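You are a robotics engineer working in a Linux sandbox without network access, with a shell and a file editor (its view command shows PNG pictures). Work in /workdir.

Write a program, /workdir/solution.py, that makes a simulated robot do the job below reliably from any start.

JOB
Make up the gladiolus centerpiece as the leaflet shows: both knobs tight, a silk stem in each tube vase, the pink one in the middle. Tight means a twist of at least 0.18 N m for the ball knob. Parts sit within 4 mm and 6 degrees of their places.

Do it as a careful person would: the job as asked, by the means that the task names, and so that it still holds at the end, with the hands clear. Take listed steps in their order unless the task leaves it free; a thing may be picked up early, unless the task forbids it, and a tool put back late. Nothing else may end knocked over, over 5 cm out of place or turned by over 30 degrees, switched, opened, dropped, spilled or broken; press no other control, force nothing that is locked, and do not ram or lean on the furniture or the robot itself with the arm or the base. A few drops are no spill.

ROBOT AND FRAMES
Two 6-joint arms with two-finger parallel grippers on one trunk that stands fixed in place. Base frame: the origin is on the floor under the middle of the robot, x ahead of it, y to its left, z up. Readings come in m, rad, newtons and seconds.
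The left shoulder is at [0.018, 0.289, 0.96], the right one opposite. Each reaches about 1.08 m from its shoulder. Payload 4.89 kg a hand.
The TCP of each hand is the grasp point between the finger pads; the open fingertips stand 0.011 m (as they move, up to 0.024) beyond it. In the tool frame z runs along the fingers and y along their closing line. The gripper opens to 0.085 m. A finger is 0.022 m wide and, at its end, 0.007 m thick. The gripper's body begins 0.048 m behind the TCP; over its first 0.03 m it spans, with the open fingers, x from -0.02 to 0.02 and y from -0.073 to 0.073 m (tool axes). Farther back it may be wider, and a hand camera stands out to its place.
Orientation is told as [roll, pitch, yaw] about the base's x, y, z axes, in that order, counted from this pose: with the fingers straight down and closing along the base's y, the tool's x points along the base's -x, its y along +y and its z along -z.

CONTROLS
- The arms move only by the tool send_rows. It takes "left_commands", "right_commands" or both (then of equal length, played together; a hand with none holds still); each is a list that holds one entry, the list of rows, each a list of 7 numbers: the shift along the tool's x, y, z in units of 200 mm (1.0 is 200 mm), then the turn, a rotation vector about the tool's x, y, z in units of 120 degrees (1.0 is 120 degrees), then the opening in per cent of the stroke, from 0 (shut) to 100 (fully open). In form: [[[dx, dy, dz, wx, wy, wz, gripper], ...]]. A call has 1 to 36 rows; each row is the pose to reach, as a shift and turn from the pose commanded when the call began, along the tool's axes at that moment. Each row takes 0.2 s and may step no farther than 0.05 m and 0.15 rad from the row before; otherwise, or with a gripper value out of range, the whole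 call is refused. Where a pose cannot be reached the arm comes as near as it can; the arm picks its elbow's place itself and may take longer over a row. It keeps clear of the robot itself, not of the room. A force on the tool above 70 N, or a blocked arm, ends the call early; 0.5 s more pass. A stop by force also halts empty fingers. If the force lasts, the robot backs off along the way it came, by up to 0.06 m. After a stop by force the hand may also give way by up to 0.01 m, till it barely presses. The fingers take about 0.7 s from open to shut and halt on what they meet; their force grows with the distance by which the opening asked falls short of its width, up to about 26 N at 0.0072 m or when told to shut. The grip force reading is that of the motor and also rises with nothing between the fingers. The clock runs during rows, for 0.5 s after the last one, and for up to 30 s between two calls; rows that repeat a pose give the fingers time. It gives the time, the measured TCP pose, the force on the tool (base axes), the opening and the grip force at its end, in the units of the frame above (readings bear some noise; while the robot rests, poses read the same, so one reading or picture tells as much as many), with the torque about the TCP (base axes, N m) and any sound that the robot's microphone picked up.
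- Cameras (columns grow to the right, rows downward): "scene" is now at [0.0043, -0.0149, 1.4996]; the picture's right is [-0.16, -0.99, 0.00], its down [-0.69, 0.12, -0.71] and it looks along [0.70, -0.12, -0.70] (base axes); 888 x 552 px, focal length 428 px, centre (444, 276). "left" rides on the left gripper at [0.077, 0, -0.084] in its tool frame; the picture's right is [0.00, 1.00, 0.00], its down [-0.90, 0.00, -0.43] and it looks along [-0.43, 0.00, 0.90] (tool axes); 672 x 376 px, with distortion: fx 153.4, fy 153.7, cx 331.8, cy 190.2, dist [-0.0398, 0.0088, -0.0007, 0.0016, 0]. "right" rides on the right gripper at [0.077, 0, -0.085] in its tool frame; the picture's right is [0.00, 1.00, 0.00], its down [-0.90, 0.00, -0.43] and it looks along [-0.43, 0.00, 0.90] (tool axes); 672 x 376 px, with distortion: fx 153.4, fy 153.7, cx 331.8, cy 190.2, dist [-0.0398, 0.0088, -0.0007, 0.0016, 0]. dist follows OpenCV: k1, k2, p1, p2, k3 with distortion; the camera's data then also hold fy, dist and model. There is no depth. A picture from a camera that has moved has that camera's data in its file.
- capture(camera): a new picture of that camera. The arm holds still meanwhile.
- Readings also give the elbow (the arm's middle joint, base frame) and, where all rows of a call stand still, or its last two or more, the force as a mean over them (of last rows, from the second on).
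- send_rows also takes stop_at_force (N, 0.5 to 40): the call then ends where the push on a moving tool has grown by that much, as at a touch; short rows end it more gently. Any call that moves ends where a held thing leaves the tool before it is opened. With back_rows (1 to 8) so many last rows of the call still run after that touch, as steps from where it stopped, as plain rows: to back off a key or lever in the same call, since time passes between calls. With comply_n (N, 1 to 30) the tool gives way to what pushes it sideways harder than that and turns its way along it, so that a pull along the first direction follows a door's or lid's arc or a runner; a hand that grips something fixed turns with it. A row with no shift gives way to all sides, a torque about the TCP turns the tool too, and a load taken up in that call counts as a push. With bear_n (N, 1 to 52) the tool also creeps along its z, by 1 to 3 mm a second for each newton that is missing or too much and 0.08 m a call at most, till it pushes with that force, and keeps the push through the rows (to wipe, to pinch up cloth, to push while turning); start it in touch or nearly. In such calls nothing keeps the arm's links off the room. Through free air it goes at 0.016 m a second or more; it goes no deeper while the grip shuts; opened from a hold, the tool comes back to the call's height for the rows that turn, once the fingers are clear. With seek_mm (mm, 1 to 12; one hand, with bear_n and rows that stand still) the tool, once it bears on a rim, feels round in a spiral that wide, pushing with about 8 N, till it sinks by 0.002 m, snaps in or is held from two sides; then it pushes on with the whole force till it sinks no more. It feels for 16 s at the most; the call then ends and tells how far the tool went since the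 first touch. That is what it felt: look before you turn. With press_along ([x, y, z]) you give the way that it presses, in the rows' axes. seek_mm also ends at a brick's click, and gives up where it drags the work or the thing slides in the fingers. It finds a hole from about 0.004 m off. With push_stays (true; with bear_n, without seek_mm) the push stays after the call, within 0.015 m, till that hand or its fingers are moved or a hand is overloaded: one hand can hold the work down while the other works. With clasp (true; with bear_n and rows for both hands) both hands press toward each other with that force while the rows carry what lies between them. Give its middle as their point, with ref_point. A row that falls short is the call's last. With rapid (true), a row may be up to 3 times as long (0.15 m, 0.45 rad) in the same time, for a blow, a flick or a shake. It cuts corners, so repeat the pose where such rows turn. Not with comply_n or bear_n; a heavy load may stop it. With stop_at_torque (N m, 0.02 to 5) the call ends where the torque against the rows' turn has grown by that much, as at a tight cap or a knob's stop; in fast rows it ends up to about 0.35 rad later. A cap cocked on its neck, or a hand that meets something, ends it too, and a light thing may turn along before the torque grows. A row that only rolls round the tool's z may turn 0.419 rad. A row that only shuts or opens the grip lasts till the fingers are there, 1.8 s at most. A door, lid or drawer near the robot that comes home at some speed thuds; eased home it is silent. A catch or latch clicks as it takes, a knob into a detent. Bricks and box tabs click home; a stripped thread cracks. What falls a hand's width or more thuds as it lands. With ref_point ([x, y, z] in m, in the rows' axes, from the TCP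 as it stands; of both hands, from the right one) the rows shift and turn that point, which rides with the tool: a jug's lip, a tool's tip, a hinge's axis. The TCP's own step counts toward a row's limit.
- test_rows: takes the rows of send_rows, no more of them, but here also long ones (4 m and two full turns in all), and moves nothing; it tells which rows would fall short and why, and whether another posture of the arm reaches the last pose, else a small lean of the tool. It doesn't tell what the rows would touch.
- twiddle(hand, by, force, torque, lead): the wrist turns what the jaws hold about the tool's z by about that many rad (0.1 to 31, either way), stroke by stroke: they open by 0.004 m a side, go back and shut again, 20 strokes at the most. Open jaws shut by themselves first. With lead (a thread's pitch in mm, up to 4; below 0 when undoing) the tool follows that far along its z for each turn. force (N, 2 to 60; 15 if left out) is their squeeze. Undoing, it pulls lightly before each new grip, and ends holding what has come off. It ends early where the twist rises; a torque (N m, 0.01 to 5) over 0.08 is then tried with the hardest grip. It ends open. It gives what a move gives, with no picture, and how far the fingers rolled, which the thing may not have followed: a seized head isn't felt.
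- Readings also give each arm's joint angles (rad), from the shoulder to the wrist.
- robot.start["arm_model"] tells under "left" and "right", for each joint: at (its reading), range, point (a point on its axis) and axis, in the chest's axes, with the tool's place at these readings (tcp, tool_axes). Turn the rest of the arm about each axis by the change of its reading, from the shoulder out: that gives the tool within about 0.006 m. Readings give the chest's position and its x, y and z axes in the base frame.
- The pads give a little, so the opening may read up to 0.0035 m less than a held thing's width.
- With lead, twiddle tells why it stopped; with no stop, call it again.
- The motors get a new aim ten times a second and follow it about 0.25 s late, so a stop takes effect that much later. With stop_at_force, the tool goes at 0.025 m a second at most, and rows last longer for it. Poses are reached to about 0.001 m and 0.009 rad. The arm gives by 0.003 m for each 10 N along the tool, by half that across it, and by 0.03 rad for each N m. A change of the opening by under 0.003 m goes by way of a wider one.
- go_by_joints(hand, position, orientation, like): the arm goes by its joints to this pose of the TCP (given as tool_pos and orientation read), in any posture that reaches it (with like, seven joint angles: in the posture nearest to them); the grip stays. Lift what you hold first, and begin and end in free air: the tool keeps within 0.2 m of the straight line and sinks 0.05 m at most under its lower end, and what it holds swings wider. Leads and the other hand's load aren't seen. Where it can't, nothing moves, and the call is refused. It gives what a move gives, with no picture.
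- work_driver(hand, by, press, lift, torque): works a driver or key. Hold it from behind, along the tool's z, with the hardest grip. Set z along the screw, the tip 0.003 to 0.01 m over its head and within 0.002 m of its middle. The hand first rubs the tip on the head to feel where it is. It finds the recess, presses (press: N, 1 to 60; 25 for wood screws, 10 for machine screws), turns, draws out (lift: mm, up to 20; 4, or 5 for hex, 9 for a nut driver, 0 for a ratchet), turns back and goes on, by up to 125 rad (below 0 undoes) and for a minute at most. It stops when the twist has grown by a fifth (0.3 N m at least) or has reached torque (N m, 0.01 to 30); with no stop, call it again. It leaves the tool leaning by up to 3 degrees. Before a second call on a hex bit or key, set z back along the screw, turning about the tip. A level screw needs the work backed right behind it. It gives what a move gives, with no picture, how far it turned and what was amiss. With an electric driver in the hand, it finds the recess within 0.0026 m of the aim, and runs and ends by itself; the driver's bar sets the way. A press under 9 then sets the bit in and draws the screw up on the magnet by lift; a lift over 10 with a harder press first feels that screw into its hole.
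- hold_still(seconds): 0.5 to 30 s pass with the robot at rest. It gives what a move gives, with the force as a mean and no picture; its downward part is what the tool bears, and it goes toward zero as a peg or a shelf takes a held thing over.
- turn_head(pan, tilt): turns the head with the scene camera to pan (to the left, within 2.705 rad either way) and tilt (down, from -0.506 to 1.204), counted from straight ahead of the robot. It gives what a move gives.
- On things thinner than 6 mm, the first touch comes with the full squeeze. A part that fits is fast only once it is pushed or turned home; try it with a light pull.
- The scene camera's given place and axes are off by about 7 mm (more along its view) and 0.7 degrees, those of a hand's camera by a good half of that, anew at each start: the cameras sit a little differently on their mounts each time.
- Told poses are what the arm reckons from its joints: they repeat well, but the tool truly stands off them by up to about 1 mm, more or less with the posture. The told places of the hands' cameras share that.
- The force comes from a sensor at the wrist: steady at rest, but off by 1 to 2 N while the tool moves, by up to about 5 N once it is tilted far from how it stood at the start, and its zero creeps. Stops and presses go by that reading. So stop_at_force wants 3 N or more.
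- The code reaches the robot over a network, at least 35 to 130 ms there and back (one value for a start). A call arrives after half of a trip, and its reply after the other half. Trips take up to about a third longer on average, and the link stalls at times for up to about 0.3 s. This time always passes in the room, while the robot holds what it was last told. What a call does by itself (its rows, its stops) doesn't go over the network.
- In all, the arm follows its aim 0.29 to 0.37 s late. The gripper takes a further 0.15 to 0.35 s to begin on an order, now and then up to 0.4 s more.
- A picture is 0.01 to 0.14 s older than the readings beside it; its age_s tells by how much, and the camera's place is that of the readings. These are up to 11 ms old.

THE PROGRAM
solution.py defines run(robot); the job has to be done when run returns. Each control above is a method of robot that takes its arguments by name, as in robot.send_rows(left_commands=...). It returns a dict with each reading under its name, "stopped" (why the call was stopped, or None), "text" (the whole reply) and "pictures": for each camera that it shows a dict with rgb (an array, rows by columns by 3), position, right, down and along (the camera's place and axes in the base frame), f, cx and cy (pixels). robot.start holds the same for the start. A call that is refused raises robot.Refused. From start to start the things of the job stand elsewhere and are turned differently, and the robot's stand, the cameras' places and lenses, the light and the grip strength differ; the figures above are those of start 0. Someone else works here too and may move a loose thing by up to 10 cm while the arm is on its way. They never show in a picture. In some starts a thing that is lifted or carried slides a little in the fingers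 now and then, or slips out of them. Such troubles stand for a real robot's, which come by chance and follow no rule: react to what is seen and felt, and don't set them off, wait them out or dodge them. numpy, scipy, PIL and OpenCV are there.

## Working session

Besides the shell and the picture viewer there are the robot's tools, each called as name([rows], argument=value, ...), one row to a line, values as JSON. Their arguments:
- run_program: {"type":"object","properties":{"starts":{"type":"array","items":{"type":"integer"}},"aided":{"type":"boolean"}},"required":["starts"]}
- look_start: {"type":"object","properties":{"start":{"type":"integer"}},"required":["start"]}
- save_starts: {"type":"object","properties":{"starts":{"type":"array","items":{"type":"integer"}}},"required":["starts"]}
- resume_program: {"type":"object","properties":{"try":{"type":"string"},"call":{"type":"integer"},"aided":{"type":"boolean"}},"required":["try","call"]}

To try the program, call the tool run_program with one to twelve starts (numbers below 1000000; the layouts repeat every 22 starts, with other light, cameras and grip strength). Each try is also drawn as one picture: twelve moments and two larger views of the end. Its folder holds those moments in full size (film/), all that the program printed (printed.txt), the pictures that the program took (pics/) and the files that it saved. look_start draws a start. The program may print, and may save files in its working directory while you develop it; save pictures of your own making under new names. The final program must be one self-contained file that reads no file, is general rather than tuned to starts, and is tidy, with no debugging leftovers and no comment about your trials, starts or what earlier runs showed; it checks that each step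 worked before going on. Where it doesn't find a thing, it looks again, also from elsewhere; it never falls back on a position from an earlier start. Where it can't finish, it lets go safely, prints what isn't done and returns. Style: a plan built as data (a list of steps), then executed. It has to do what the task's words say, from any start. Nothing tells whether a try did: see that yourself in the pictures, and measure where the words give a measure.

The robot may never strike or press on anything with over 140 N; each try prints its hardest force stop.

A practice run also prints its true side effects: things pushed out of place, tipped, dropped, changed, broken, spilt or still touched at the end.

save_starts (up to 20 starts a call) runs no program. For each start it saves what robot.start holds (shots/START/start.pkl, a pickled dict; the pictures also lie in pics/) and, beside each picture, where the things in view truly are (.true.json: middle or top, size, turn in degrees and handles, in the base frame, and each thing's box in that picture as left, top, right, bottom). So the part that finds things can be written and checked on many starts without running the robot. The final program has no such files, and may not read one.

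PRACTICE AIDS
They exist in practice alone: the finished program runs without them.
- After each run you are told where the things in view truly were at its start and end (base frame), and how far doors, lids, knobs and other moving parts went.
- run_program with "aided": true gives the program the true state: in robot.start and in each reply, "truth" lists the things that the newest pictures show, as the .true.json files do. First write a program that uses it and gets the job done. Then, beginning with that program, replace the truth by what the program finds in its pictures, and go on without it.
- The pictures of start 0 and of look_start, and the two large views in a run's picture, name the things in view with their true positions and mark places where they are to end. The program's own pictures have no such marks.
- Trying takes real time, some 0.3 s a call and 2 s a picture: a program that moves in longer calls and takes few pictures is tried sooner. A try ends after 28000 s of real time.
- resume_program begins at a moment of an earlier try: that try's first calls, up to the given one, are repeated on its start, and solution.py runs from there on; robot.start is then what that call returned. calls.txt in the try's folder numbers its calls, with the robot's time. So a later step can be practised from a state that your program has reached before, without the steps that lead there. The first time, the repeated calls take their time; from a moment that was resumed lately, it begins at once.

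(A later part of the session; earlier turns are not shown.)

```bash
cd /workdir && cat src/g_find.py src/h_bench.py src/i_plan.py
```

```text
# ---------------------------------------------------------------- searching pictures

CELL = 0.003


def level_grid(low, high):
    xs, ys = (np.arange(a, b, CELL) for a, b in zip(low, high))
    return np.stack(np.broadcast_arrays(xs[:, None], ys, TABLE), -1)


class Search:
    """Maps of a stretch of the bench, drawn from some pictures, in which parts are looked for by their marks."""
    UNSEEN = 0.3

    def __init__(self, views, low, high):
        self.views, self.low, self.high = views, np.array(low[:2]), np.array(high[:2])
        self.grid = level_grid(self.low - 0.25, self.high + 0.25)
        self.maps = {}

    def contrast(self, view, cue, height):
        """The cue's strength in a level plane as one picture shows it, and how sharply it does so."""
        points = self.grid + height * Z
        pixels = view.project(points)
        shown = view.shows(pixels)
        values = 100 * np.log(view.sample(pixels) + 8) @ cue.mix
        values = np.where(shown, values - np.median(values[shown]) if shown.any() else 0, 0)
        window = int(cue.surroundings / CELL) | 1
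        around = cv2.medianBlur(np.clip(values + 128.5, 0, 255).astype(np.uint8), window) - 128.0
        sharpness = view.focal[0] / (norm(points - view.eye) + 0.15)
        return np.clip((values - around) / (100 * cue.level), 0, 1), shown * sharpness

    def strength(self, cue, height):
        key = cue, round(height / 0.004)
        if key not in self.maps:
            values, weights = np.moveaxis([self.contrast(view, cue, height) for view in self.views], 1, 0)
            self.maps[key] = (((values * weights).sum(0) + self.UNSEEN) / (weights.sum(0) + 1)).astype(np.float32)
        return self.maps[key]

    def scores(self, kind, frame, shape=(1, 1)):
        """How well a part shows its marks at this pose, and at so many cells from there along x and y."""
        total = np.zeros(shape, np.float32)
        last = np.subtract(self.grid.shape[:2], shape)
        for cue, weight, points in kind.marks:
            points = apply(frame, points) - self.grid[0, 0]
            cells = np.clip(np.round(points[:, :2] / CELL).astype(int), 0, last)
            for (i, j), height in zip(cells, points[:, 2]):
                total += np.float32(weight / len(points)) * self.strength(cue, height)[i:i + shape[0], j:j + shape[1]]
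        return total / sum(max(weight, 0) for _, weight, _ in kind.marks)

    def candidates(self, kind, rest, count=30):
        """The likeliest poses of a part that rests in this way, the best first."""
        shape = tuple(((self.high - self.low) / CELL).astype(int) + 1)
        frames = [flat(*self.low, yaw) @ rest.frame for yaw in rest.yaws]
        scores = np.array([self.scores(kind, frame, shape) for frame in frames])
        best = scores.max(0)
        peaks = np.argwhere(best == ndimage.maximum_filter(best, 9))
        peaks = peaks[np.argsort(-best[tuple(peaks.T)])[:count]]
        return [shifted(frames[scores[:, i, j].argmax()], (i * CELL, j * CELL, 0)) for i, j in peaks]


# ---------------------------------------------------------------- what is known of the bench

WORK_AREA = (0.58, -0.75), (1.16, 0.56)
BETWEEN_ARMS = (0.58, -0.55), (1.16, 0.55)
BACK_OF_BENCH = (0.92, -0.9), (1.25, 0.8)


@dataclass(eq=False)
class Thing:
    """Its pose is kept relative to its carrier, which is a hand, the stand, or none when it rests on the bench."""
    kind: Kind
    local: np.ndarray
    rest: Rest
    carrier: object = None
    pink: bool = False

    @property
    def frame(self):
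        return self.local if self.carrier is None else self.carrier.frame @ self.local

    @property
    def middle(self):
        return apply(self.frame, self.kind.body.balls[:, :3].mean(0))

    @property
    def pieces(self):
        return [(self.frame @ frame, half, radius) for frame, half, radius in self.kind.body.pieces]

    def put(self, frame, carrier=None):
        self.local = tidy(frame if carrier is None else inverse(carrier.frame) @ frame)
        self.carrier = carrier

    def cover(self, view, margin):
        for frame, half, _ in self.pieces:
            view.hide(apply(frame, corners(*np.outer(half, (-1, 1)))), margin)


def redness(stem, views):
    """How much redder than green the blooms of a stem at this pose are, as a log ratio."""
    points = apply(stem, corners((-0.01, 0.01), (-0.01, 0.01), np.linspace(0.175, 0.27, 12)))
    colours = np.vstack([view.sample(pixels)[view.shows(pixels)] for view in views for pixels in [view.project(points)]])
    return np.log((colours[:, 0].sum() + 1) / (colours[:, 1].sum() + 1))


class Bench:
    def __init__(self):
        self.things = []
        self.bare = None

    def loose(self, *kinds):
        return [thing for thing in self.things if thing.kind in kinds and thing.carrier is None]

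    def solids(self, *left_out):
        """The solids of all things but these and what is in a hand."""
        return Solids(p for t in self.things if t not in left_out and not isinstance(t.carrier, Arm) for p in t.pieces)

    def solids_around(self, thing):
        """The solids that stay where they are when this thing moves."""
        return self.solids(thing, *(other for other in self.things if other.carrier is thing))

    def fit(self, thing, views, frame=None, freedom=None, pivot=None):
        """A fit that starts from the thing's known pose or the given one; it is yet to be adjusted."""
        frame = thing.frame if frame is None else frame
        return Fit(thing.kind, frame, views, freedom or thing.rest.freedom, self.solids(thing), pivot)

    def is_vacant(self, thing, frame):
        balls = thing.kind.body.balls
        return np.mean(self.solids_around(thing).distance(apply(frame, balls[:, :3])) < 0.5 * balls[:, 3]) < 0.25

    def seated(self, thing, frame):
        """A tube that stands within the holder stands on its floor."""
        in_holder = any(Solids(holder.pieces).distance(frame[:3, 3]) < 1e-4 for holder in self.loose(HOLDER))
        return shifted(frame, HOLDER_FLOOR * Z) if thing.kind is TUBE and in_holder else frame

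    def best_place(self, thing, search):
        """Where the search shows the thing best, other things' places left aside: (likeness, pose, rest)."""
        places = [(0.0, None, None)]
        for rest in thing.kind.rests:
            vacant = (frame for frame in search.candidates(thing.kind, rest) if self.is_vacant(thing, frame))
            for frame in itertools.islice(vacant, 4):
                fit = adjust([self.fit(thing, search.views, self.seated(thing, frame), rest.freedom)])
                if self.is_vacant(thing, fit.frame):
                    places.append((fit.agreement * search.scores(thing.kind, fit.frame).item(), fit.frame, rest))
        return max(places, key=lambda place: place[0])

    def discover(self, kind, count, search, enough=None):
        """Adds things of this kind till so many are known or no more show."""
        while sum(thing.kind is kind for thing in self.things) < count:
            thing = Thing(kind, pose(), kind.rests[0])
            likeness, thing.local, thing.rest = self.best_place(thing, search)
            if likeness < (enough or kind.enough):
                return
            thing.pink = kind is STEM and redness(thing.frame, search.views) > 0.2
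            self.things.append(thing)

    def confirm(self, thing, views):
        """Refines the thing's pose, unless the newest of the pictures shows that it is no longer there."""
        newest = adjust([self.fit(thing, views[-1:])], (7, 5, 4, 3, 2, 1.5))
        if len(views) > 1 and newest.looked_for < 0.15 * len(thing.kind.outline(np.ones(3))):
            return True
        if newest.agreement < thing.kind.sure:
            return False
        thing.put(adjust([self.fit(thing, views, newest.frame)], (3, 2, 1.5)).frame)
        return True

    def locate(self, thing, search):
        """Updates the thing's pose if the search shows it anywhere."""
        likeness, frame, rest = self.best_place(thing, search)
        if likeness < thing.kind.enough:
            return False
        if rest in BOARD_RESTS and frame[:3, 0] @ thing.frame[:3, 0] < 0:
            frame = frame @ spun(np.pi)
        thing.put(frame)
        thing.rest = rest
        return True

    def map_bare_top(self, view):
        """Notes how far each spot is from the bench's edge and from whatever else lies there besides the parts."""
        pixels = view.project(level_grid(*WORK_AREA))
        colours = cv2.GaussianBlur(np.log(view.sample(pixels) + 8), (0, 0), 1)
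        smooth = np.hypot(*np.gradient(colours, axis=(0, 1))).max(-1) < 0.05
        in_picture = view.shows(pixels)
        for thing in self.loose(BASE, STAND, RAIL, HOLDER, KNOB, TUBE):
            thing.cover(view, 4)
        patches, _ = ndimage.label(in_picture & (smooth | ~view.shows(pixels)))
        view.free[:] = 1
        top = ndimage.binary_closing(patches == np.bincount(patches[patches > 0]).argmax(), np.ones((5, 5)))
        self.bare = CELL * ndimage.distance_transform_edt(top)

    def room(self, thing, frames):
        """How far the thing would be from all others, and from the edge, at each of these poses on the bench."""
        balls = thing.kind.body.balls
        centres = carried(frames, balls[:, :3])
        cells = np.moveaxis((centres[..., :2] - WORK_AREA[0]) / CELL, -1, 0)
        bare = ndimage.map_coordinates(self.bare, cells, order=1) + 0.005
        return (np.minimum(self.solids_around(thing).distance(centres), bare) - balls[:, 3]).min(-1)


# ---------------------------------------------------------------- ways to hold the parts

@dataclass
class Handling:
    """How a kind of part is held. Grips are tool poses in its frame, each with a cost; each may be spun about its z."""
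    grips: np.ndarray
    costs: np.ndarray
    spins: np.ndarray
    opening: float
    width: float

    def grasps(self, frame):
        return frame @ self.spins @ self.grips[:, None]


def round_handling(height, grips, opening, width):
    """Grips as (pitch, depth): the fingertips reach that far past the point at this height on the part's axis."""
    axes = [(tool_axes(0, pitch), depth) for pitch, depth in grips]
    poses = [pose(height * Z + (depth - fingertip(width)) * turned[:, 2], turned) for turned, depth in axes]
    spins = [spun(angle) for angle in np.radians(range(0, 360, 15))]
    return Handling(np.array(poses), 0.05 * np.arange(len(poses)), np.array(spins), opening, width)


def board_handling(bottom, offsets):
    """Grips across a board that bring the lowest corner of the fingertips nearly down to this height."""
    grips, costs = [], []
    for x, pitch, roll in itertools.product(offsets, np.arange(-0.3, 0.91, 0.15), (0, 0.05, -0.05, 0.1, -0.1)):
        axes = tool_axes(0, pitch, roll)
        tips = (x + 0.008 * np.sin(pitch), 0, bottom + 0.002 + 0.011 * abs(np.sin(pitch)) + 0.033 * abs(roll))
        grips.append(pose(tips - fingertip(RAIL_WIDTH) * axes[:, 2], axes))
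        costs.append(20 * abs(x) + 20 * abs(roll) + abs(pitch))
    return Handling(np.array(grips), np.array(costs), np.array([spun(0), spun(np.pi)]), 0.06, RAIL_WIDTH)


LIFT = 0.04
GRIP_PLAY = {0: 0.003, 1: 0.0007, 2: 0.003, 3: 0.008, 4: 0.03, 5: 0.008}
HANDLING = {
    RAIL: board_handling(0, (0, 0.035, -0.035, 0.07, -0.07)),
    STAND: board_handling(COLLAR_TOP - 0.004, (0, 0.035, -0.035)),
    KNOB: round_handling(KNOB_CENTRE, [(pitch, 0.013) for pitch in (0, 0.3, 0.6, 0.9)], 0.042, 0.025),
    TUBE: round_handling(TUBE_LENGTH - 0.012, [(pitch, 0.018) for pitch in (0, 0.2, 0.4, 0.6, 0.8, 1.0)], 0.044, 0.0243),
    STEM: round_handling(0.135, [(pitch, 0.016) for pitch in (1.27, 1.42, 1.57)], 0.03, 0.0074),
}


# ---------------------------------------------------------------- choosing grasps and paths

def dread(margin, scale):
    """A cost that rises as a margin runs out."""
    return np.where(margin > 0, np.exp(-np.maximum(margin, 0) / scale), np.inf)


def backed(frame, distance):
    """The tool pose drawn back along the fingers."""
    return frame @ pose(-distance * Z)


def within_reach(arm, frame):
    """The pose, drawn toward the shoulder as far as it has to be."""
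    inward = unit((arm.root - frame[:3, 3]) * (1, 1, 0))
    frames = np.array([shifted(frame, distance * inward) for distance in np.arange(0, 0.3, 0.005)])
    return frames[np.argmax(arm.posture(frames)[0] > 0.004)]


def margins(arm, frames, balls, solids):
    """For tool poses: the arm's slack, the gap to the solids, and the height of the lowest point over the bench."""
    slack, _, links = arm.posture(frames)
    centres = np.concatenate([carried(frames, balls[:, :3]), links], -2)
    radii = np.r_[balls[:, 3], np.full(links.shape[-2], LINK_RADIUS)]
    gap = np.zeros(slack.shape)
    gap[slack > 0] = (solids.distance(centres[slack > 0]) - radii).min(-1)
    return slack, gap, (centres[..., 2] - radii).min(-1) - TABLE


def obliqueness(grasps):
    """The cost of slanting fingers, and of a slanting closing line."""
    return 1.5 * (1 + grasps[..., 2, 2]) + 12 * abs(grasps[..., 2, 1])


def awkwardness(arm, grasps, rise, opening, solids):
    """The cost of working at each grasp, with the way in along the fingers and the way straight up."""
    frames = np.array([backed(grasps, distance) for distance in (0, 0.03, 0.06)]
                      + [pose(share * rise * Z) @ grasps for share in (0.5, 1)])
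    slack, gap, height = (values.min(0) for values in margins(arm, frames, hand_balls(opening), solids))
    _, roll, links = arm.posture(grasps)
    wrist_height = links[..., 2].min(-1) - LINK_RADIUS - TABLE
    return (2 * dread(slack, 0.012) + 4 * dread(gap, 0.008) + dread(height + 0.001, 0.0001)
            + 2 * dread(wrist_height, 0.04) + 0.06 * roll ** 2)


@dataclass
class Place:
    """Where a part is to go: its pose there, how far above that it starts, how many of its grips will do, and what takes it."""
    frame: np.ndarray
    rise: float = 0.05
    grips: int = None
    into: Thing = None


@dataclass
class Carry:
    """A way to take a thing to a place: the arm, and the grip with the spin in which it is picked up."""
    cost: float
    thing: Thing
    arm: Arm
    grip: np.ndarray
    spin: np.ndarray
    place: Place

    @property
    def grasp(self):
        return self.thing.frame @ self.spin @ self.grip


def cheapest(ways):
    return min(ways, key=lambda way: way.cost)


class Planner:
    def __init__(self, arms, bench):
        self.arms, self.bench = arms, bench

    def direct(self, thing, frame, place):
        """The best way for one arm to take the thing from this pose to the place."""
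        handling, here, there = HANDLING[thing.kind], self.bench.solids(thing), self.bench.solids(thing, place.into)
        picks, puts = (handling.grasps(f)[:place.grips] for f in (frame, place.frame))
        ways = []
        for arm in self.arms:
            costs = handling.costs[:place.grips, None] + obliqueness(picks) + awkwardness(arm, picks, LIFT, handling.opening, here)
            costs += awkwardness(arm, puts, place.rise, handling.opening, there).min(1, keepdims=True)
            grip, spin = np.unravel_index(costs.argmin(), costs.shape)
            ways.append(Carry(costs.min(), thing, arm, handling.grips[grip], handling.spins[spin], place))
        return cheapest(ways)

    def free_spots(self, thing, count=16):
        """Roomy places on the bench between the arms, none of them close to another."""
        rest = thing.kind.rests[0]
        xs, ys = np.arange(0.6, 0.95, 0.015), np.arange(-0.5, 0.3, 0.015)
        frames = np.array([flat(x, y, yaw) @ rest.frame for x in xs for y in ys for yaw in rest.yaws[::5]])
        frames = frames[self.bench.room(thing, frames) > 0.012]
        farthest = np.max([norm((frames[:, :3, 3] - arm.root)[:, :2]) for arm in self.arms], 0)
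        costs = 4 * dread(self.bench.room(thing, frames), 0.02) + np.exp((farthest - 0.92) / 0.1)
        spots = []
        for frame in frames[np.argsort(costs)]:
            if len(spots) < count and all(displacement(frame, spot.frame) > 0.04 for spot in spots):
                spots.append(Place(frame))
        return spots

    def carry(self, thing, place):
        """The way to the place, or else to a spot from where the thing can be taken there."""
        best = self.direct(thing, thing.frame, place)
        if best.cost > 6:
            for spot in self.free_spots(thing):
                first = self.direct(thing, thing.frame, spot)
                first.cost += 2 + 4 * dread(self.bench.room(thing, spot.frame), 0.01)
                if first.cost < best.cost:
                    first.cost += self.direct(thing, spot.frame, place).cost
                    best = cheapest([best, first])
        return best

    def aim_at(self, arm, place):
        """The cost of bringing the arm's load to the place, and the pose there that suits the arm best."""
        handling = HANDLING[arm.load.kind]
        frames = place.frame @ handling.spins
        costs = awkwardness(arm, frames @ inverse(arm.load.local), place.rise, handling.opening, self.bench.solids(place.into))
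        return costs.min(), handling.spins[costs.argmin()]

    def upright_cost(self, arm, stands, solids):
        """The cost of turning knobs on both posts of the stand at each of these poses."""
        tops = carried(stands, corners(POSTS, (0,), (RAIL_TOP + KNOB_CENTRE + 0.01,)))
        frames = np.tile(pose(axes=TOOL_DOWN), tops.shape[:-1] + (1, 1))
        frames[..., :3, 3] = tops + 0.04 * Z
        return (2 * dread(arm.posture(frames)[0], 0.012) + 4 * dread(solids.distance(tops - 0.015 * Z) - 0.037, 0.008)).max(-1)

    def slide(self, stand):
        """The way to slide the stand to where an upright hand reaches both posts, or None if it is there."""
        solids, handling = self.bench.solids_around(stand), HANDLING[STAND]
        if min(self.upright_cost(arm, stand.frame, solids) for arm in self.arms) < 1.2:
            return None
        moves = corners(np.arange(-0.2, 0.03, 0.01), np.arange(-0.1, 0.11, 0.02), np.linspace(-0.8, 0.8, 11))
        goals = np.array([shifted(stand.frame, (x, y, 0)) @ spun(yaw) for x, y, yaw in moves])
        costs = np.min([self.upright_cost(arm, goals, solids) for arm in self.arms], 0)
        costs += 0.4 * norm(moves / (0.05, 0.05, 0.5)) ** 1.5 + 3 * dread(self.bench.room(stand, goals) - 0.002, 0.012)
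        least_room = min(0.008, 0.7 * self.bench.room(stand, stand.frame))
        for goal in goals[np.argsort(costs)][:np.isfinite(costs).sum()]:
            if self.bench.room(stand, blend(stand.frame, goal, 10)).min() < least_room:
                continue
            grasps = np.array([handling.grasps(frame) for frame in (stand.frame, goal)])
            rated = handling.costs[:, None] + [awkwardness(arm, grasps, LIFT, handling.opening, solids).sum(0) for arm in self.arms]
            arm, grip, spin = np.unravel_index(rated.argmin(), rated.shape)
            if np.isfinite(rated.min()):
                return Carry(rated.min(), stand, self.arms[arm], handling.grips[grip], handling.spins[spin], Place(goal))
        raise Failed('there is no room to bring the stand within reach')

    def lookout(self, arm, view, hover, thing):
        """A pose near hover from which the hand's camera looks down on much of the thing, past the fingers and their load."""
        shifts = [distance * heading(angle) + up * Z for distance in (0, 0.05, 0.1, 0.15, 0.2)
                  for angle in np.arange(8) * np.pi / 4 for up in (-0.12, -0.06, 0, 0.04)]
        slant = np.arccos(-hover[2, 2])
        tilts = [hover @ pose(axes=turn(Y * angle)) for angle in np.arange(0, slant + 0.01, 0.4)]
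        frames = np.array([shifted(tilted, shift) for tilted in tilts for shift in shifts])
        slack, gap, height = margins(arm, frames, arm.balls, self.bench.solids())
        costs = dread(slack, 0.005) + dread(gap, 0.012) + dread(height, 0.02) + 1.5 * norm((frames - hover)[:, :3, 3])
        points, others = apply(thing.frame, thing.kind.outline(Z)[::4, :3]), self.bench.solids(thing)
        for number in np.flatnonzero(costs < 1):
            as_now = view.tool @ inverse(frames[number])
            eye = apply(inverse(as_now), view.eye)
            shown = view.shows(view.project(apply(as_now, points))) & ~others.hides(eye, points)
            costs[number] -= 1.5 * np.mean(shown * np.minimum(1, 0.22 * (eye - points)[:, 2] / norm(eye - points) ** 2))
        return frames[costs.argmin()]

    def route(self, arm, goal):
        """Waypoints to the goal: out and up from where the hand is, across, and in."""
        solids, balls = self.bench.solids(), arm.balls

        def cost(*waypoints):
            frames = trace(waypoints, 0.02, 0.1)
            slack, gap, height = margins(arm, frames, balls, solids)
            perils = 0.5 * dread(gap, 0.012) + 0.3 * dread(height, 0.015) + 0.05 * dread(slack, 0.005)
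            return (0.02 + 0.03 * (height < TUBE_LENGTH + 0.03) + perils).sum()

        def ways_out(frame):
            inward = unit((arm.root - frame[:3, 3]) * (1, 1, 0))
            shifts = [up * Z + back * inward for up in (0, 0.05, 0.1, 0.15, 0.22) for back in (0, 0.07, 0.14, 0.24)]
            ends = [shifted(frame, shift) for shift in shifts] + [backed(frame, 0.1), backed(frame, 0.2)]
            return [(cost(frame, end), end) for end in ends]

        def across(first, last):
            if abs(arm.posture(first)[1] - arm.posture(last)[1]) < 2.5:
                return [[]]
            halfway = blend(first, last, 2)[0]
            return [[], [halfway @ spun(np.pi)], [pose(halfway[:3, 3], spun(np.pi)[:3, :3] @ halfway[:3, :3])]]

        options = [(a + b + norm((last - first)[:3, 3]), a + b, first, last)
                   for (a, first), (b, last) in itertools.product(ways_out(arm.aim), ways_out(goal))]
        best, waypoints = np.inf, None
        for at_least, ends, first, last in sorted(options, key=lambda option: option[0]):
            if at_least >= best:
                break
            for between in across(first, last):
                if (total := ends + cost(first, *between, last)) < best:
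                    best, waypoints = total, [first, *between, last, goal]
        if waypoints is None:
            raise Failed(f'the {arm.side} hand has no clear way')
        return waypoints
```

```bash
cd /workdir && cat src/j_job.py src/z_dev.py
```

```text
# ---------------------------------------------------------------- the job

# Poses from which the left hand looks the bench over: x, y, z, yaw, pitch. The right hand mirrors them.
VANTAGES = ((0.74, 0.44, 1.0, 0.0, 0.3), (0.8, 0.25, 0.96, 1.3, 0.0), (0.76, 0.08, 0.97, -0.3, 0.5), (0.78, 0.12, 0.96, -1.9, 0.0))
COUNTS = {RAIL: 1, HOLDER: 1, TUBE: 3, STEM: 3, KNOB: 2}
TUBE_SEAT = BASE_TOP - SOCKET_DEPTH
TIGHT = 0.225


class Job:
    def __init__(self, robot):
        self.link = Link(robot)
        self.arms = [Arm(self.link, side) for side in ('right', 'left')]
        self.head_mount = np.zeros(6)
        self.bench = Bench()
        self.planner = Planner(self.arms, self.bench)
        self.stand = None
        self.mounted = {}
        self.surveys = 0

    # ------------------------------------------------------------ getting about

    def drive(self, arm, goal, opening=None):
        arm.aim = arm.frame
        speed = dict(pace=0.04, swing=0.13) if arm.load is None else dict(pace=0.025, swing=0.09)
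        if arm.move(*self.planner.route(arm, goal), opening=opening, **speed):
            raise Failed(f'the {arm.side} arm was stopped on its way')

    def park(self, *arms):
        for arm in arms:
            if displacement(arm.frame, arm.home) > 0.02:
                self.drive(arm, arm.home)

    def travel(self, arm, goal, opening=None):
        self.park(*(other for other in self.arms if other is not arm))
        self.drive(arm, goal, opening)

    # ------------------------------------------------------------ looking

    def overview(self):
        self.park(*self.arms)
        self.link.call('turn_head', pan=-0.1, tilt=0.72)
        return self.link.view('scene', self.head_mount)

    def sweep(self, arm):
        """Pictures from the hand's vantage points, which are a little different at each survey."""
        views = []
        for x, y, z, yaw, pitch in VANTAGES:
            shift = 0.05 * heading(2.4 * self.surveys) * (self.surveys > 0)
            frame = within_reach(arm, pose(shift + (x, -arm.inward * y, z), tool_axes(-arm.inward * yaw, pitch)))
            if margins(arm, frame[None], arm.balls, self.bench.solids())[1] > 0.03:
                self.travel(arm, frame, 0.0)
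                views.append(arm.look())
        return views

    def calibrate(self, views, scene):
        """Finds the three boards, and from them how each camera sits on its mount."""
        self.bench.things.clear()
        search = Search(views, *BETWEEN_ARMS)
        for kind in (BASE, RAIL, HOLDER):
            self.bench.discover(kind, 1, search, enough=0.15)
        fits = [self.bench.fit(board, views) for board in self.bench.things]
        if fits:
            adjust(fits, (6, 5, 4, 3, 2, 1.5, 1.5), [(arm.mount, HAND_MOUNT) for arm in self.arms])
        self.bench.things = [Thing(fit.kind, fit.frame, BOARD_RESTS[0]) for fit in fits if fit.agreement > 0.55]
        if not self.bench.loose(BASE):
            raise Failed('the base is not in sight')
        self.head_mount[:] = 0
        search, corner = Search([scene], *BETWEEN_ARMS), -20 * CELL * (X + Y)
        scores = sum(search.scores(board.kind, shifted(board.frame, corner), (41, 41)) for board in self.bench.things)
        offset = corner + CELL * np.r_[np.unravel_index(scores.argmax(), scores.shape), 0]
        self.head_mount[:3] = -offset @ scene.told[:3, :3]
        adjust([self.bench.fit(board, [scene], freedom={0: 0.0003, 1: 0.0003}) for board in self.bench.things],
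               mounts=[(self.head_mount, HEAD_MOUNT)])
        self.bench.discover(LEAFLET, 2, Search([scene], *BACK_OF_BENCH))
        self.stand = self.bench.loose(BASE)[0]

    def survey(self):
        """Looks the whole bench over and finds all loose parts anew. Tells whether none is missing."""
        views = [view for arm in self.arms for view in self.sweep(arm)] + [self.overview()]
        self.surveys += 1
        if self.stand is None:
            self.calibrate(views[:-1], views[-1])
        stale = self.bench.loose(*COUNTS)
        self.bench.things = [thing for thing in self.bench.things if thing not in stale]
        near, wide = Search(views, *BETWEEN_ARMS), Search(views, *WORK_AREA)
        if not self.bench.locate(self.stand, near):
            raise Failed('the base is not in sight')
        counts = {kind: count for kind, count in COUNTS.items() if kind is not RAIL or self.stand.kind is BASE}
        for kind, count in counts.items():
            self.bench.discover(kind, count, wide if kind is STEM else near)
        self.bench.map_bare_top(views[-1])
        return all(sum(thing.kind is kind for thing in self.bench.things) == count for kind, count in counts.items())

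    def find_parts(self):
        if not self.survey():
            self.survey()

    def sight(self, arm):
        """A picture from the hand. It renews the load's pose in the fingers, and has the load masked out."""
        view, load = arm.look(), arm.load
        if load is not None:
            pads = backed(view.tool, 0.012 - fingertip(arm.width))
            fits = [adjust([self.bench.fit(load, [view], view.tool @ local, GRIP_PLAY, pads)], (9, 6, 4, 3, 2, 1.5))
                    for local in (arm.as_gripped, load.local)]
            fit = fits[int(fits[1].agreement > fits[0].agreement + 0.1)]
            if fit.agreement > 0.35:
                load.local = inverse(view.tool) @ fit.frame
            load.cover(view, 2)
        return view

    def track(self, thing, views):
        """Renews the thing's pose from the pictures, or from farther off. Tells whether it is where it was."""
        before = thing.frame
        around = thing.middle - 0.14, thing.middle + 0.14
        if self.bench.confirm(thing, views) or self.bench.locate(thing, Search(views[-1:], *around)):
            return displacement(before, thing.frame) < 0.007
        if self.bench.locate(thing, Search([self.overview()], *around)):
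            return False
        raise Failed(f'the {thing.kind.name} is no longer in sight')

    # ------------------------------------------------------------ picking up and setting down

    def approach(self, carry, landmark):
        """Goes to just short of the grasp, looking at the landmark twice on the way. Tells whether it has stayed put."""
        arm = carry.arm
        self.travel(arm, within_reach(arm, backed(carry.grasp, 0.11)), HANDLING[carry.thing.kind].opening)
        views = [arm.look()]
        if not self.track(landmark, views):
            return False
        arm.settle(backed(carry.grasp, 0.04))
        return self.track(landmark, views + [arm.look()])

    def close_on(self, carry):
        """Goes in along the fingers and grips; checks that the fingers hold the width expected."""
        arm, handling = carry.arm, HANDLING[carry.thing.kind]
        blocked = arm.move(carry.grasp, pace=0.005, stop_at_force=5)
        if not blocked:
            arm.grip(0.0)
        if blocked or abs(arm.width - handling.width) > 0.004:
            self.let_go(arm, handling)
            raise Failed(f'the {arm.side} hand got no proper grip')

    def let_go(self, arm, handling):
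        arm.load = None
        arm.grip(handling.opening)
        arm.move(within_reach(arm, backed(arm.aim, 0.06)), pace=0.015)

    def fetch(self, parts, place):
        """Lifts the handiest of the parts in a grip that can take it to the place. Returns the arm."""
        for _ in range(6):
            carry = cheapest(self.planner.carry(part, place) for part in parts)
            if not np.isfinite(carry.cost):
                raise Failed(f'no hand can get at the {carry.thing.kind.name}')
            if self.approach(carry, carry.thing):
                self.close_on(carry)
                arm, part = carry.arm, carry.thing
                part.put(part.frame @ carry.spin, arm)
                arm.load, arm.as_gripped = part, part.local
                arm.move(shifted(arm.aim, LIFT * Z), pace=0.008)
                if carry.place is place:
                    return arm
                self.set_down(arm, carry.place)
        raise Failed(f'the {parts[0].kind.name} could not be picked up')

    def lower(self, arm, height, force):
        """Lowers the load's foot to this height or till it touches. Tells whether it touched."""
        return arm.move(shifted(arm.aim, (height - self.height(arm.load)) * Z), pace=0.004, rest=1, stop_at_force=force)

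    def height(self, thing):
        return thing.frame[2, 3] - self.stand.frame[2, 3]

    def set_down(self, arm, place):
        part = arm.load
        frame = place.frame @ self.planner.aim_at(arm, place)[1]
        self.travel(arm, shifted(frame, place.rise * Z) @ inverse(part.local))
        self.sight(arm)
        arm.settle(shifted(frame, 0.015 * Z) @ inverse(part.local))
        ground = frame[2, 3] - TABLE
        if not self.lower(arm, ground - 0.006, 4) or abs(self.height(part) - ground) > 0.006:
            arm.move(shifted(arm.aim, place.rise * Z), pace=0.01)
            raise Failed(f'the {part.kind.name} found no footing')
        part.put(place.frame)
        part.rest = part.kind.rests[0]
        self.let_go(arm, HANDLING[part.kind])

    def empty_hands(self):
        for arm in self.arms:
            if arm.load is not None:
                spots = self.planner.free_spots(arm.load)
                self.set_down(arm, min(spots, key=lambda spot: self.planner.aim_at(arm, spot)[0]))

    # ------------------------------------------------------------ fitting parts to the stand

    def offer(self, kind, seat, entry, pink=False, **limits):
        """Brings a part of this kind to `entry` above its seat on the stand. Returns the arm and the seat as spun."""
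        def place():
            return Place(self.stand.frame @ seat, entry + 0.02, **limits)

        def over(height):
            return shifted(self.stand.frame @ seat @ spin, height * Z) @ inverse(arm.load.local)

        arm = next((arm for arm in self.arms if arm.load is not None), None)
        if arm is None:
            parts = [part for part in self.bench.loose(kind) if part.pink == pink]
            if not parts:
                raise Failed(f'no such {kind.name} is in sight')
            arm = self.fetch(parts, place())
        view = self.sight(arm)
        for _ in range(4):
            cost, spin = self.planner.aim_at(arm, place())
            if not np.isfinite(cost):
                raise Failed(f'the {arm.side} hand cannot bring the {kind.name} to its seat')
            self.travel(arm, self.planner.lookout(arm, view, over(entry + 0.02), self.stand))
            view = self.sight(arm)
            if self.track(self.stand, [view]):
                self.travel(arm, over(entry + 0.02))
                views = [view, self.sight(arm)]
                if kind is STEM or self.track(self.stand, views):
                    arm.settle(over(entry))
                    return arm, seat @ spin
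        raise Failed('the stand does not stay in place')

    def withdraw(self, arm, height, trouble):
        arm.move(shifted(arm.aim, (height - self.height(arm.load)) * Z), pace=0.008)
        raise Failed(trouble)

    def work_in(self, arm, height, pivot=None):
        """Lowers the load's foot to this height, wobbling it past edges. Tells whether it got there."""
        def sway(shift):
            if pivot is None:
                return pose(shift)
            return pose(pivot) @ pose(axes=turn(np.cross(shift, Z) / 0.09)) @ pose(-pivot)

        for phase, radius in enumerate((0.002, 0.0013, 0.0028, 0.002, 0.0035)):
            self.lower(arm, height - 0.004, 6)
            if self.height(arm.load) < height + 0.003:
                return True
            top = shifted(arm.aim, 0.0015 * Z)
            rows = [sway(radius * heading(phase + 2.5 * (i // 2))) @ shifted(top, -0.00018 * i * Z) for i in range(32)]
            if arm.send([top] * 2 + rows + [shifted(top, -0.0065 * Z)] * 2, stop_at_force=8):
                arm.move(top)
                self.sight(arm)
        return False

    def leave(self, arm, part, key, seat):
        """Lets go of a part at its seat, and looks whether it stays there."""
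        part.put(self.stand.frame @ seat, self.stand)
        self.let_go(arm, HANDLING[part.kind])
        if not self.is_in_place(part, [arm.look()]):
            self.bench.things.remove(part)
            raise Failed(f'the {part.kind.name} has not stayed in its seat')
        self.mounted[key] = part

    def is_in_place(self, part, views):
        fit = adjust([self.bench.fit(part, views, freedom=SEAT_PLAY[part.kind])], (7, 5, 4, 3, 2, 1.5))
        return fit.agreement > 0.3 or fit.looked_for < 10

    # ------------------------------------------------------------ the steps

    def mount_rail(self):
        arm, _ = self.offer(RAIL, pose(COLLAR_TOP * Z), STUD_TOP - COLLAR_TOP + 0.004)
        if not self.work_in(arm, COLLAR_TOP) or self.height(arm.load) < COLLAR_TOP - 0.003:
            self.withdraw(arm, STUD_TOP + 0.025, 'the rail does not go onto the posts')
        self.bench.things.remove(arm.load)
        self.stand.kind = STAND
        self.let_go(arm, HANDLING[RAIL])
        if not self.bench.confirm(self.stand, [arm.look()]):
            self.stand.kind = BASE
            raise Failed('the rail has not stayed on the posts')

    def bring_within_reach(self):
        """Slides the stand, if need be, to where an upright hand reaches both posts."""
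        for _ in range(5):
            carry = self.planner.slide(self.stand)
            if carry is None:
                break
            if self.approach(carry, self.stand):
                self.close_on(carry)
                arm, goal = carry.arm, flat(*carry.place.frame[:2, 3], yaw_of(carry.place.frame), self.stand.frame[2, 3])
                arm.move(goal @ inverse(self.stand.frame) @ arm.aim, pace=0.005, swing=0.04, stop_at_force=15)
                self.stand.put(arm.frame @ inverse(carry.spin @ carry.grip))
                self.stand.put(flat(*self.stand.frame[:2, 3], yaw_of(self.stand.frame), goal[2, 3]))
                self.let_go(arm, HANDLING[STAND])
                self.track(self.stand, [arm.look()])
        else:
            raise Failed('the stand does not come within reach')
        if not self.mounted and self.stand.frame[:3, 0] @ (self.stand.middle - self.arms[0].root) > 0:
            self.stand.put(self.stand.frame @ spun(np.pi))

    def run_down(self, arm, torque):
        """Turns the knob under the fingers till it resists. Tells whether it did."""
        for _ in range(4):
            reply = self.link.call('twiddle', hand=arm.side, by=31, force=15, torque=torque, lead=1.0)
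            arm.aim = arm.frame
            if reply['stopped']:
                return 'twist' in reply['stopped']
        return False

    def start_knob(self, post):
        self.bring_within_reach()
        arm, seat = self.offer(KNOB, pose((POSTS[post], 0, RAIL_TOP)), STUD_TOP - RAIL_TOP + 0.004, grips=1)
        over, highest = arm.aim, STUD_TOP
        for offset in [np.zeros(3), *(0.002 * heading(np.arange(6) * np.pi / 3)), np.zeros(3)]:
            arm.move(shifted(over, offset))
            touched = self.lower(arm, RAIL_TOP + 0.002, 4)
            if touched and self.height(arm.load) < highest - 0.0013:
                break
            highest = max(highest, self.height(arm.load))
            arm.move(shifted(over, offset), pace=0.008)
        else:
            self.withdraw(arm, STUD_TOP + 0.025, 'the knob does not find the stud')
        knob, arm.load = arm.load, None
        self.run_down(arm, 0.08)
        self.leave(arm, knob, (KNOB, post), seat)

    def tighten_knob(self, post):
        """Presses the stand down by the knob, so that it stays put, and turns in small steps while reading the twist."""
        knob, handling = self.mounted[KNOB, post], HANDLING[KNOB]
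        for _ in range(4):
            self.bring_within_reach()
            carry = self.planner.direct(knob, knob.frame, Place(knob.frame, grips=1))
            if self.approach(carry, self.stand):
                break
        else:
            raise Failed('the stand does not stay in place')
        arm = carry.arm
        unloaded = np.mean([self.twist(arm) for _ in range(4)])
        self.close_on(carry)
        arm.move(backed(arm.aim, -0.005), pace=0.001)
        twists = [0.0] * 3
        while len(twists) < 25 and np.mean(twists[-3:]) < TIGHT:
            arm.move(arm.aim @ spun(0.04))
            twists.append(arm.read('wrist_torque')[2] - unloaded)
        arm.move(arm.frame)
        tight = np.mean(twists[-3:]) >= TIGHT or self.run_down(arm, TIGHT)
        self.let_go(arm, handling)
        if not tight:
            raise Failed('the knob does not get tight')

    def twist(self, arm):
        return self.link.call('hold_still', seconds=0.5)[f'{arm.side}_wrist_torque'][2]

    def seat_tube(self, hole):
        arm, seat = self.offer(TUBE, pose((HOLES[hole], 0, TUBE_SEAT)), RAIL_TOP - TUBE_SEAT + 0.004)
        tube, through = arm.load, COLLAR_TOP - 0.008
        if not self.work_in(arm, through):
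            self.withdraw(arm, RAIL_TOP + 0.025, 'the tube vase does not go through the rail')
        self.bench.confirm(self.stand, [self.sight(arm)])
        centre = apply(self.stand.frame, (HOLES[hole], 0, RAIL_TOP - 0.006))
        gripped = TUBE_LENGTH - 0.012
        pinch = apply(tube.frame, gripped * Z)
        tube.put(along(pinch, unit(pinch - centre)) @ spun(yaw_of(tube.frame)) @ pose(-gripped * Z), arm)
        arm.settle(flat(*centre[:2], yaw_of(tube.frame), tube.frame[2, 3]) @ inverse(tube.local))
        if not self.work_in(arm, TUBE_SEAT, centre):
            self.withdraw(arm, RAIL_TOP + 0.025, 'the tube vase does not go into its socket')
        self.leave(arm, tube, (TUBE, hole), seat)

    def plant_stem(self, hole, pink):
        floor, mouth = TUBE_SEAT + 0.008, TUBE_SEAT + TUBE_LENGTH
        release = floor + 0.017
        arm, seat = self.offer(STEM, pose((HOLES[hole], 0, release)), mouth - release + 0.012, pink, into=self.mounted[TUBE, hole])
        over, ahead = arm.aim, bearing(arm.aim[:3, 2])
        for offset in [np.zeros(3), *(0.006 * heading(ahead + np.pi * np.array([0, 1, 0.5, -0.5])))]:
            arm.move(shifted(over, offset))
            if not self.lower(arm, release, 4) or self.height(arm.load) < release + 0.015:
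                break
            arm.move(shifted(over, offset), pace=0.008)
        else:
            self.withdraw(arm, mouth + 0.03, 'the stem does not go into its vase')
        if not self.is_in_place(self.mounted[TUBE, hole], [self.sight(arm)]):
            self.withdraw(arm, mouth + 0.03, 'the vase is no longer where the stem went')
        self.leave(arm, arm.load, (STEM, hole), shifted(seat, (floor - release) * Z))

    def inspect(self):
        scene = self.overview()
        if not (self.bench.confirm(self.stand, [scene]) or self.bench.locate(self.stand, Search([scene], *BETWEEN_ARMS))):
            raise Failed('the stand is not in sight')
        for part in self.mounted.values():
            if not self.is_in_place(part, [scene]):
                raise Failed(f'a {part.kind.name} does not show in its seat')

    def recover(self, attempt):
        """Makes ready for another attempt: a part still in hand gets one more try, else all is looked at anew."""
        if attempt > 1 or all(arm.load is None for arm in self.arms):
            self.bench.things = [t for t in self.bench.things if not isinstance(t.carrier, Arm) or t.carrier.load is t]
            self.empty_hands()
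            self.survey()

    def give_up(self):
        for action in (self.empty_hands, lambda: self.park(*self.arms)):
            try:
                action()
            except Failed as trouble:
                print(f'while clearing up: {trouble}')


SEAT_PLAY = {KNOB: {0: 0.002, 1: 0.002, 2: 0.002}, TUBE: {0: 0.002, 1: 0.002, 2: 0.002},
             STEM: {0: 0.005, 1: 0.005, 3: 0.05, 4: 0.05}}
FAR, MIDDLE, NEAR = 0, 1, -1
PLAN = [
    ('find the parts', Job.find_parts),
    ('set the rail on the posts', Job.mount_rail),
    ('screw a knob onto the far post', Job.start_knob, FAR),
    ('tighten the far knob', Job.tighten_knob, FAR),
    ('screw a knob onto the near post', Job.start_knob, NEAR),
    ('tighten the near knob', Job.tighten_knob, NEAR),
    ('stand a tube vase in the far hole', Job.seat_tube, FAR),
    ('stand a tube vase in the middle hole', Job.seat_tube, MIDDLE),
    ('stand a tube vase in the near hole', Job.seat_tube, NEAR),
    ('put a white stem in the far vase', Job.plant_stem, FAR, False),
    ('put the pink stem in the middle vase', Job.plant_stem, MIDDLE, True),
    ('put a white stem in the near vase', Job.plant_stem, NEAR, False),
    ('clear the hands and look the centerpiece over', Job.inspect),
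]
ATTEMPTS = 5


def carry_out(job, title, action, *arguments):
    """Does one step of the plan, with a few attempts. Tells whether it worked."""
    for attempt in range(ATTEMPTS):
        try:
            if attempt and action not in (Job.find_parts, Job.inspect):
                job.recover(attempt)
            action(job, *arguments)
            return True
        except Failed as trouble:
            print(f'{title}: {trouble}')
    return False


def run(robot):
    job = Job(robot)
    for number, step in enumerate(PLAN):
        if not carry_out(job, *step):
            job.give_up()
            print('Not done: ' + '; '.join(title for title, *_ in PLAN[number:]))
            return
    print('The centerpiece is made up.')


# ================= development hooks
import pickle, time as _time
def _t(job=None): return '%6.1f'%_L[0].readings['time']
_L=[None]
def _p(f): return '(%.4f %.4f %.4f y%.1f)'%(*f[:3,3],np.degrees(yaw_of(f) if f[2,2]>.7 else bearing(f[:3,2])))
def _wrap(cls,name,after=None,before=None):
    old=getattr(cls,name)
    def new(self,*a,**k):
        if before: before(self,*a,**k)
        r=old(self,*a,**k)
        if after: after(self,r,*a,**k)
        return r
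    setattr(cls,name,new)
_n=[0]; _pics=[0]; _S=[]; _J=[None]
def _call(s,r,control,**k):
    _L[0]=s; _n[0]+=1
    if control=='capture':
        _pics[0]+=1; j=_J[0]
        _S.append(dict(cam=k['camera'],call=_n[0],camera={a.side:a.camera for a in j.arms},pic={a:b for a,b in r['pictures'][k['camera']].items() if a!='rgb'},read={a:b for a,b in s.readings.items() if a not in('pictures','arm_model','text','truth')},
            mounts=[m.copy() for m in (j.arms[0].mount,j.arms[1].mount,j.head_mount)],things=[(t.kind.name,t.frame,getattr(t.carrier,'side',None) or (t.carrier and 'stand'),t.pink,t.kind.rests.index(t.rest) if t.rest in t.kind.rests else 0) for t in j.bench.things]))
        pickle.dump(dict(S=_S,bare=j.bench.bare.astype(np.float16) if j.bench.bare is not None else None),open('states.pkl','wb'))
    for ln in r['text'].split('\n'):
        if 'sound' in ln.lower() or 'heard' in ln: print(_t(),'  SOUND',ln[:150])
    if control=='twiddle': print(_t(),'  twiddle',r.get('fingers rolled'),r['stopped'],r[k['hand']+'_tool_pos'])
    elif r['stopped'] and 'as much as was asked' not in r['stopped'] or 'out of reach' in r['text']: print(_t(),'  !! call',_n[0],r['stopped'] or r['text'][:300],r.get('left_tool_pos'),r.get('right_tool_pos'))
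_wrap(Link,'call',_call)
_adj=adjust; _last=[]
def adjust(fits,*a,**k):
    r=_adj(fits,*a,**k); _last.append(r); del _last[:-3]
    if len(fits)>1: print('   joint',[(f.kind.name,round(float(f.agreement),2)) for f in fits])
    return r
def _b(s,thing,*a): _last.clear(); s._was=thing.frame
_wrap(Bench,'confirm',lambda s,r,t,v:print(_t(),'  confirm p%d'%_pics[0],t.kind.name,r,'a%.2f n%d'%(_last[0].agreement,_last[0].looked_for),'d%.1f'%(1000*displacement(s._was,t.frame)),_p(t.frame)),_b)
_wrap(Bench,'best_place',lambda s,r,t,S:print('   best',t.kind.name,'%.2f'%r[0],_p(r[1]) if r[1] is not None else None,'red %.2f'%redness(r[1],S.views) if t.kind is STEM and r[1] is not None else ''))
def _s0(s,arm): s._held=arm.load.local if arm.load else None
def _s1(s,r,arm):
    if arm.load and len(_last)>1:
        d=inverse(arm.as_gripped)@arm.load.local
        print(_t(),'  in hand p%d'%_pics[0],'a%.2f/%.2f n%d'%(_last[-2].agreement,_last[-1].agreement,_last[-1].looked_for),np.round(d[:3,3]*1000,1),np.round(turn_vector(d)*1000))
_wrap(Job,'sight',_s1,_s0)
_wrap(Job,'is_in_place',lambda s,r,p,v:print(_t(),'  in place p%d'%_pics[0],p.kind.name,r,'a%.2f n%d'%(_last[-1].agreement,_last[-1].looked_for),np.round((inverse(p.frame)@_last[-1].frame)[:3,3]*1000,1)))
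_wrap(Job,'approach',None,lambda s,c,l:print(_t(),' take',c.thing.kind.name,c.arm.side,'c%.1f p%.2f x%.3f r%.2f'%(c.cost,np.arctan2(c.grip[0,2],-c.grip[2,2]),c.grip[0,3],c.grip[2,1]),_p(c.thing.frame),'->',_p(c.place.frame)))
_wrap(Arm,'grip',lambda arm,r,o:o==0 and print(_t(),'  gripped w%.4f'%arm.width,arm.read('grip_force'),arm.force,'call',_n[0]))
_wrap(Job,'lower',lambda s,r,arm,h,f:print(_t(),'  lower to %.3f:'%h,r,'%.4f'%s.height(arm.load),arm.force))
_wrap(Job,'calibrate',lambda s,r,*a:print('   mounts',*[np.round(m*1000,1) for m in (s.arms[0].mount,s.arms[1].mount,s.head_mount)]))
_co=carry_out
def carry_out(job,title,*a):
    _L[0]=job.link; _J[0]=job; print(_t(),'STEP',title,'call',_n[0],'cpu %.0f'%_time.process_time())
    return _co(job,title,*a)
_mv=Arm.move
def _move(s,*w,**k):
    tw=len(w)==1 and abs(displacement(s.aim,w[0])-.13*.04)<1e-6
    r=_mv(s,*w,**k)
    if tw: print('%.2f/%.0f'%(s.read('wrist_torque')[2],s.force[2]),end=' ')
    return r
Arm.move=_move

import builtins as _bi
_log=open('log.txt','w')
_pr=_bi.print
def print(*a,**k):
    _pr(*a,**k,file=_log,flush=True)
    t=' '.join(map(str,a))
    if not t.startswith(' ') and not t[:1].isdigit() and not t.startswith('-'): _pr(*a,**k)
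```

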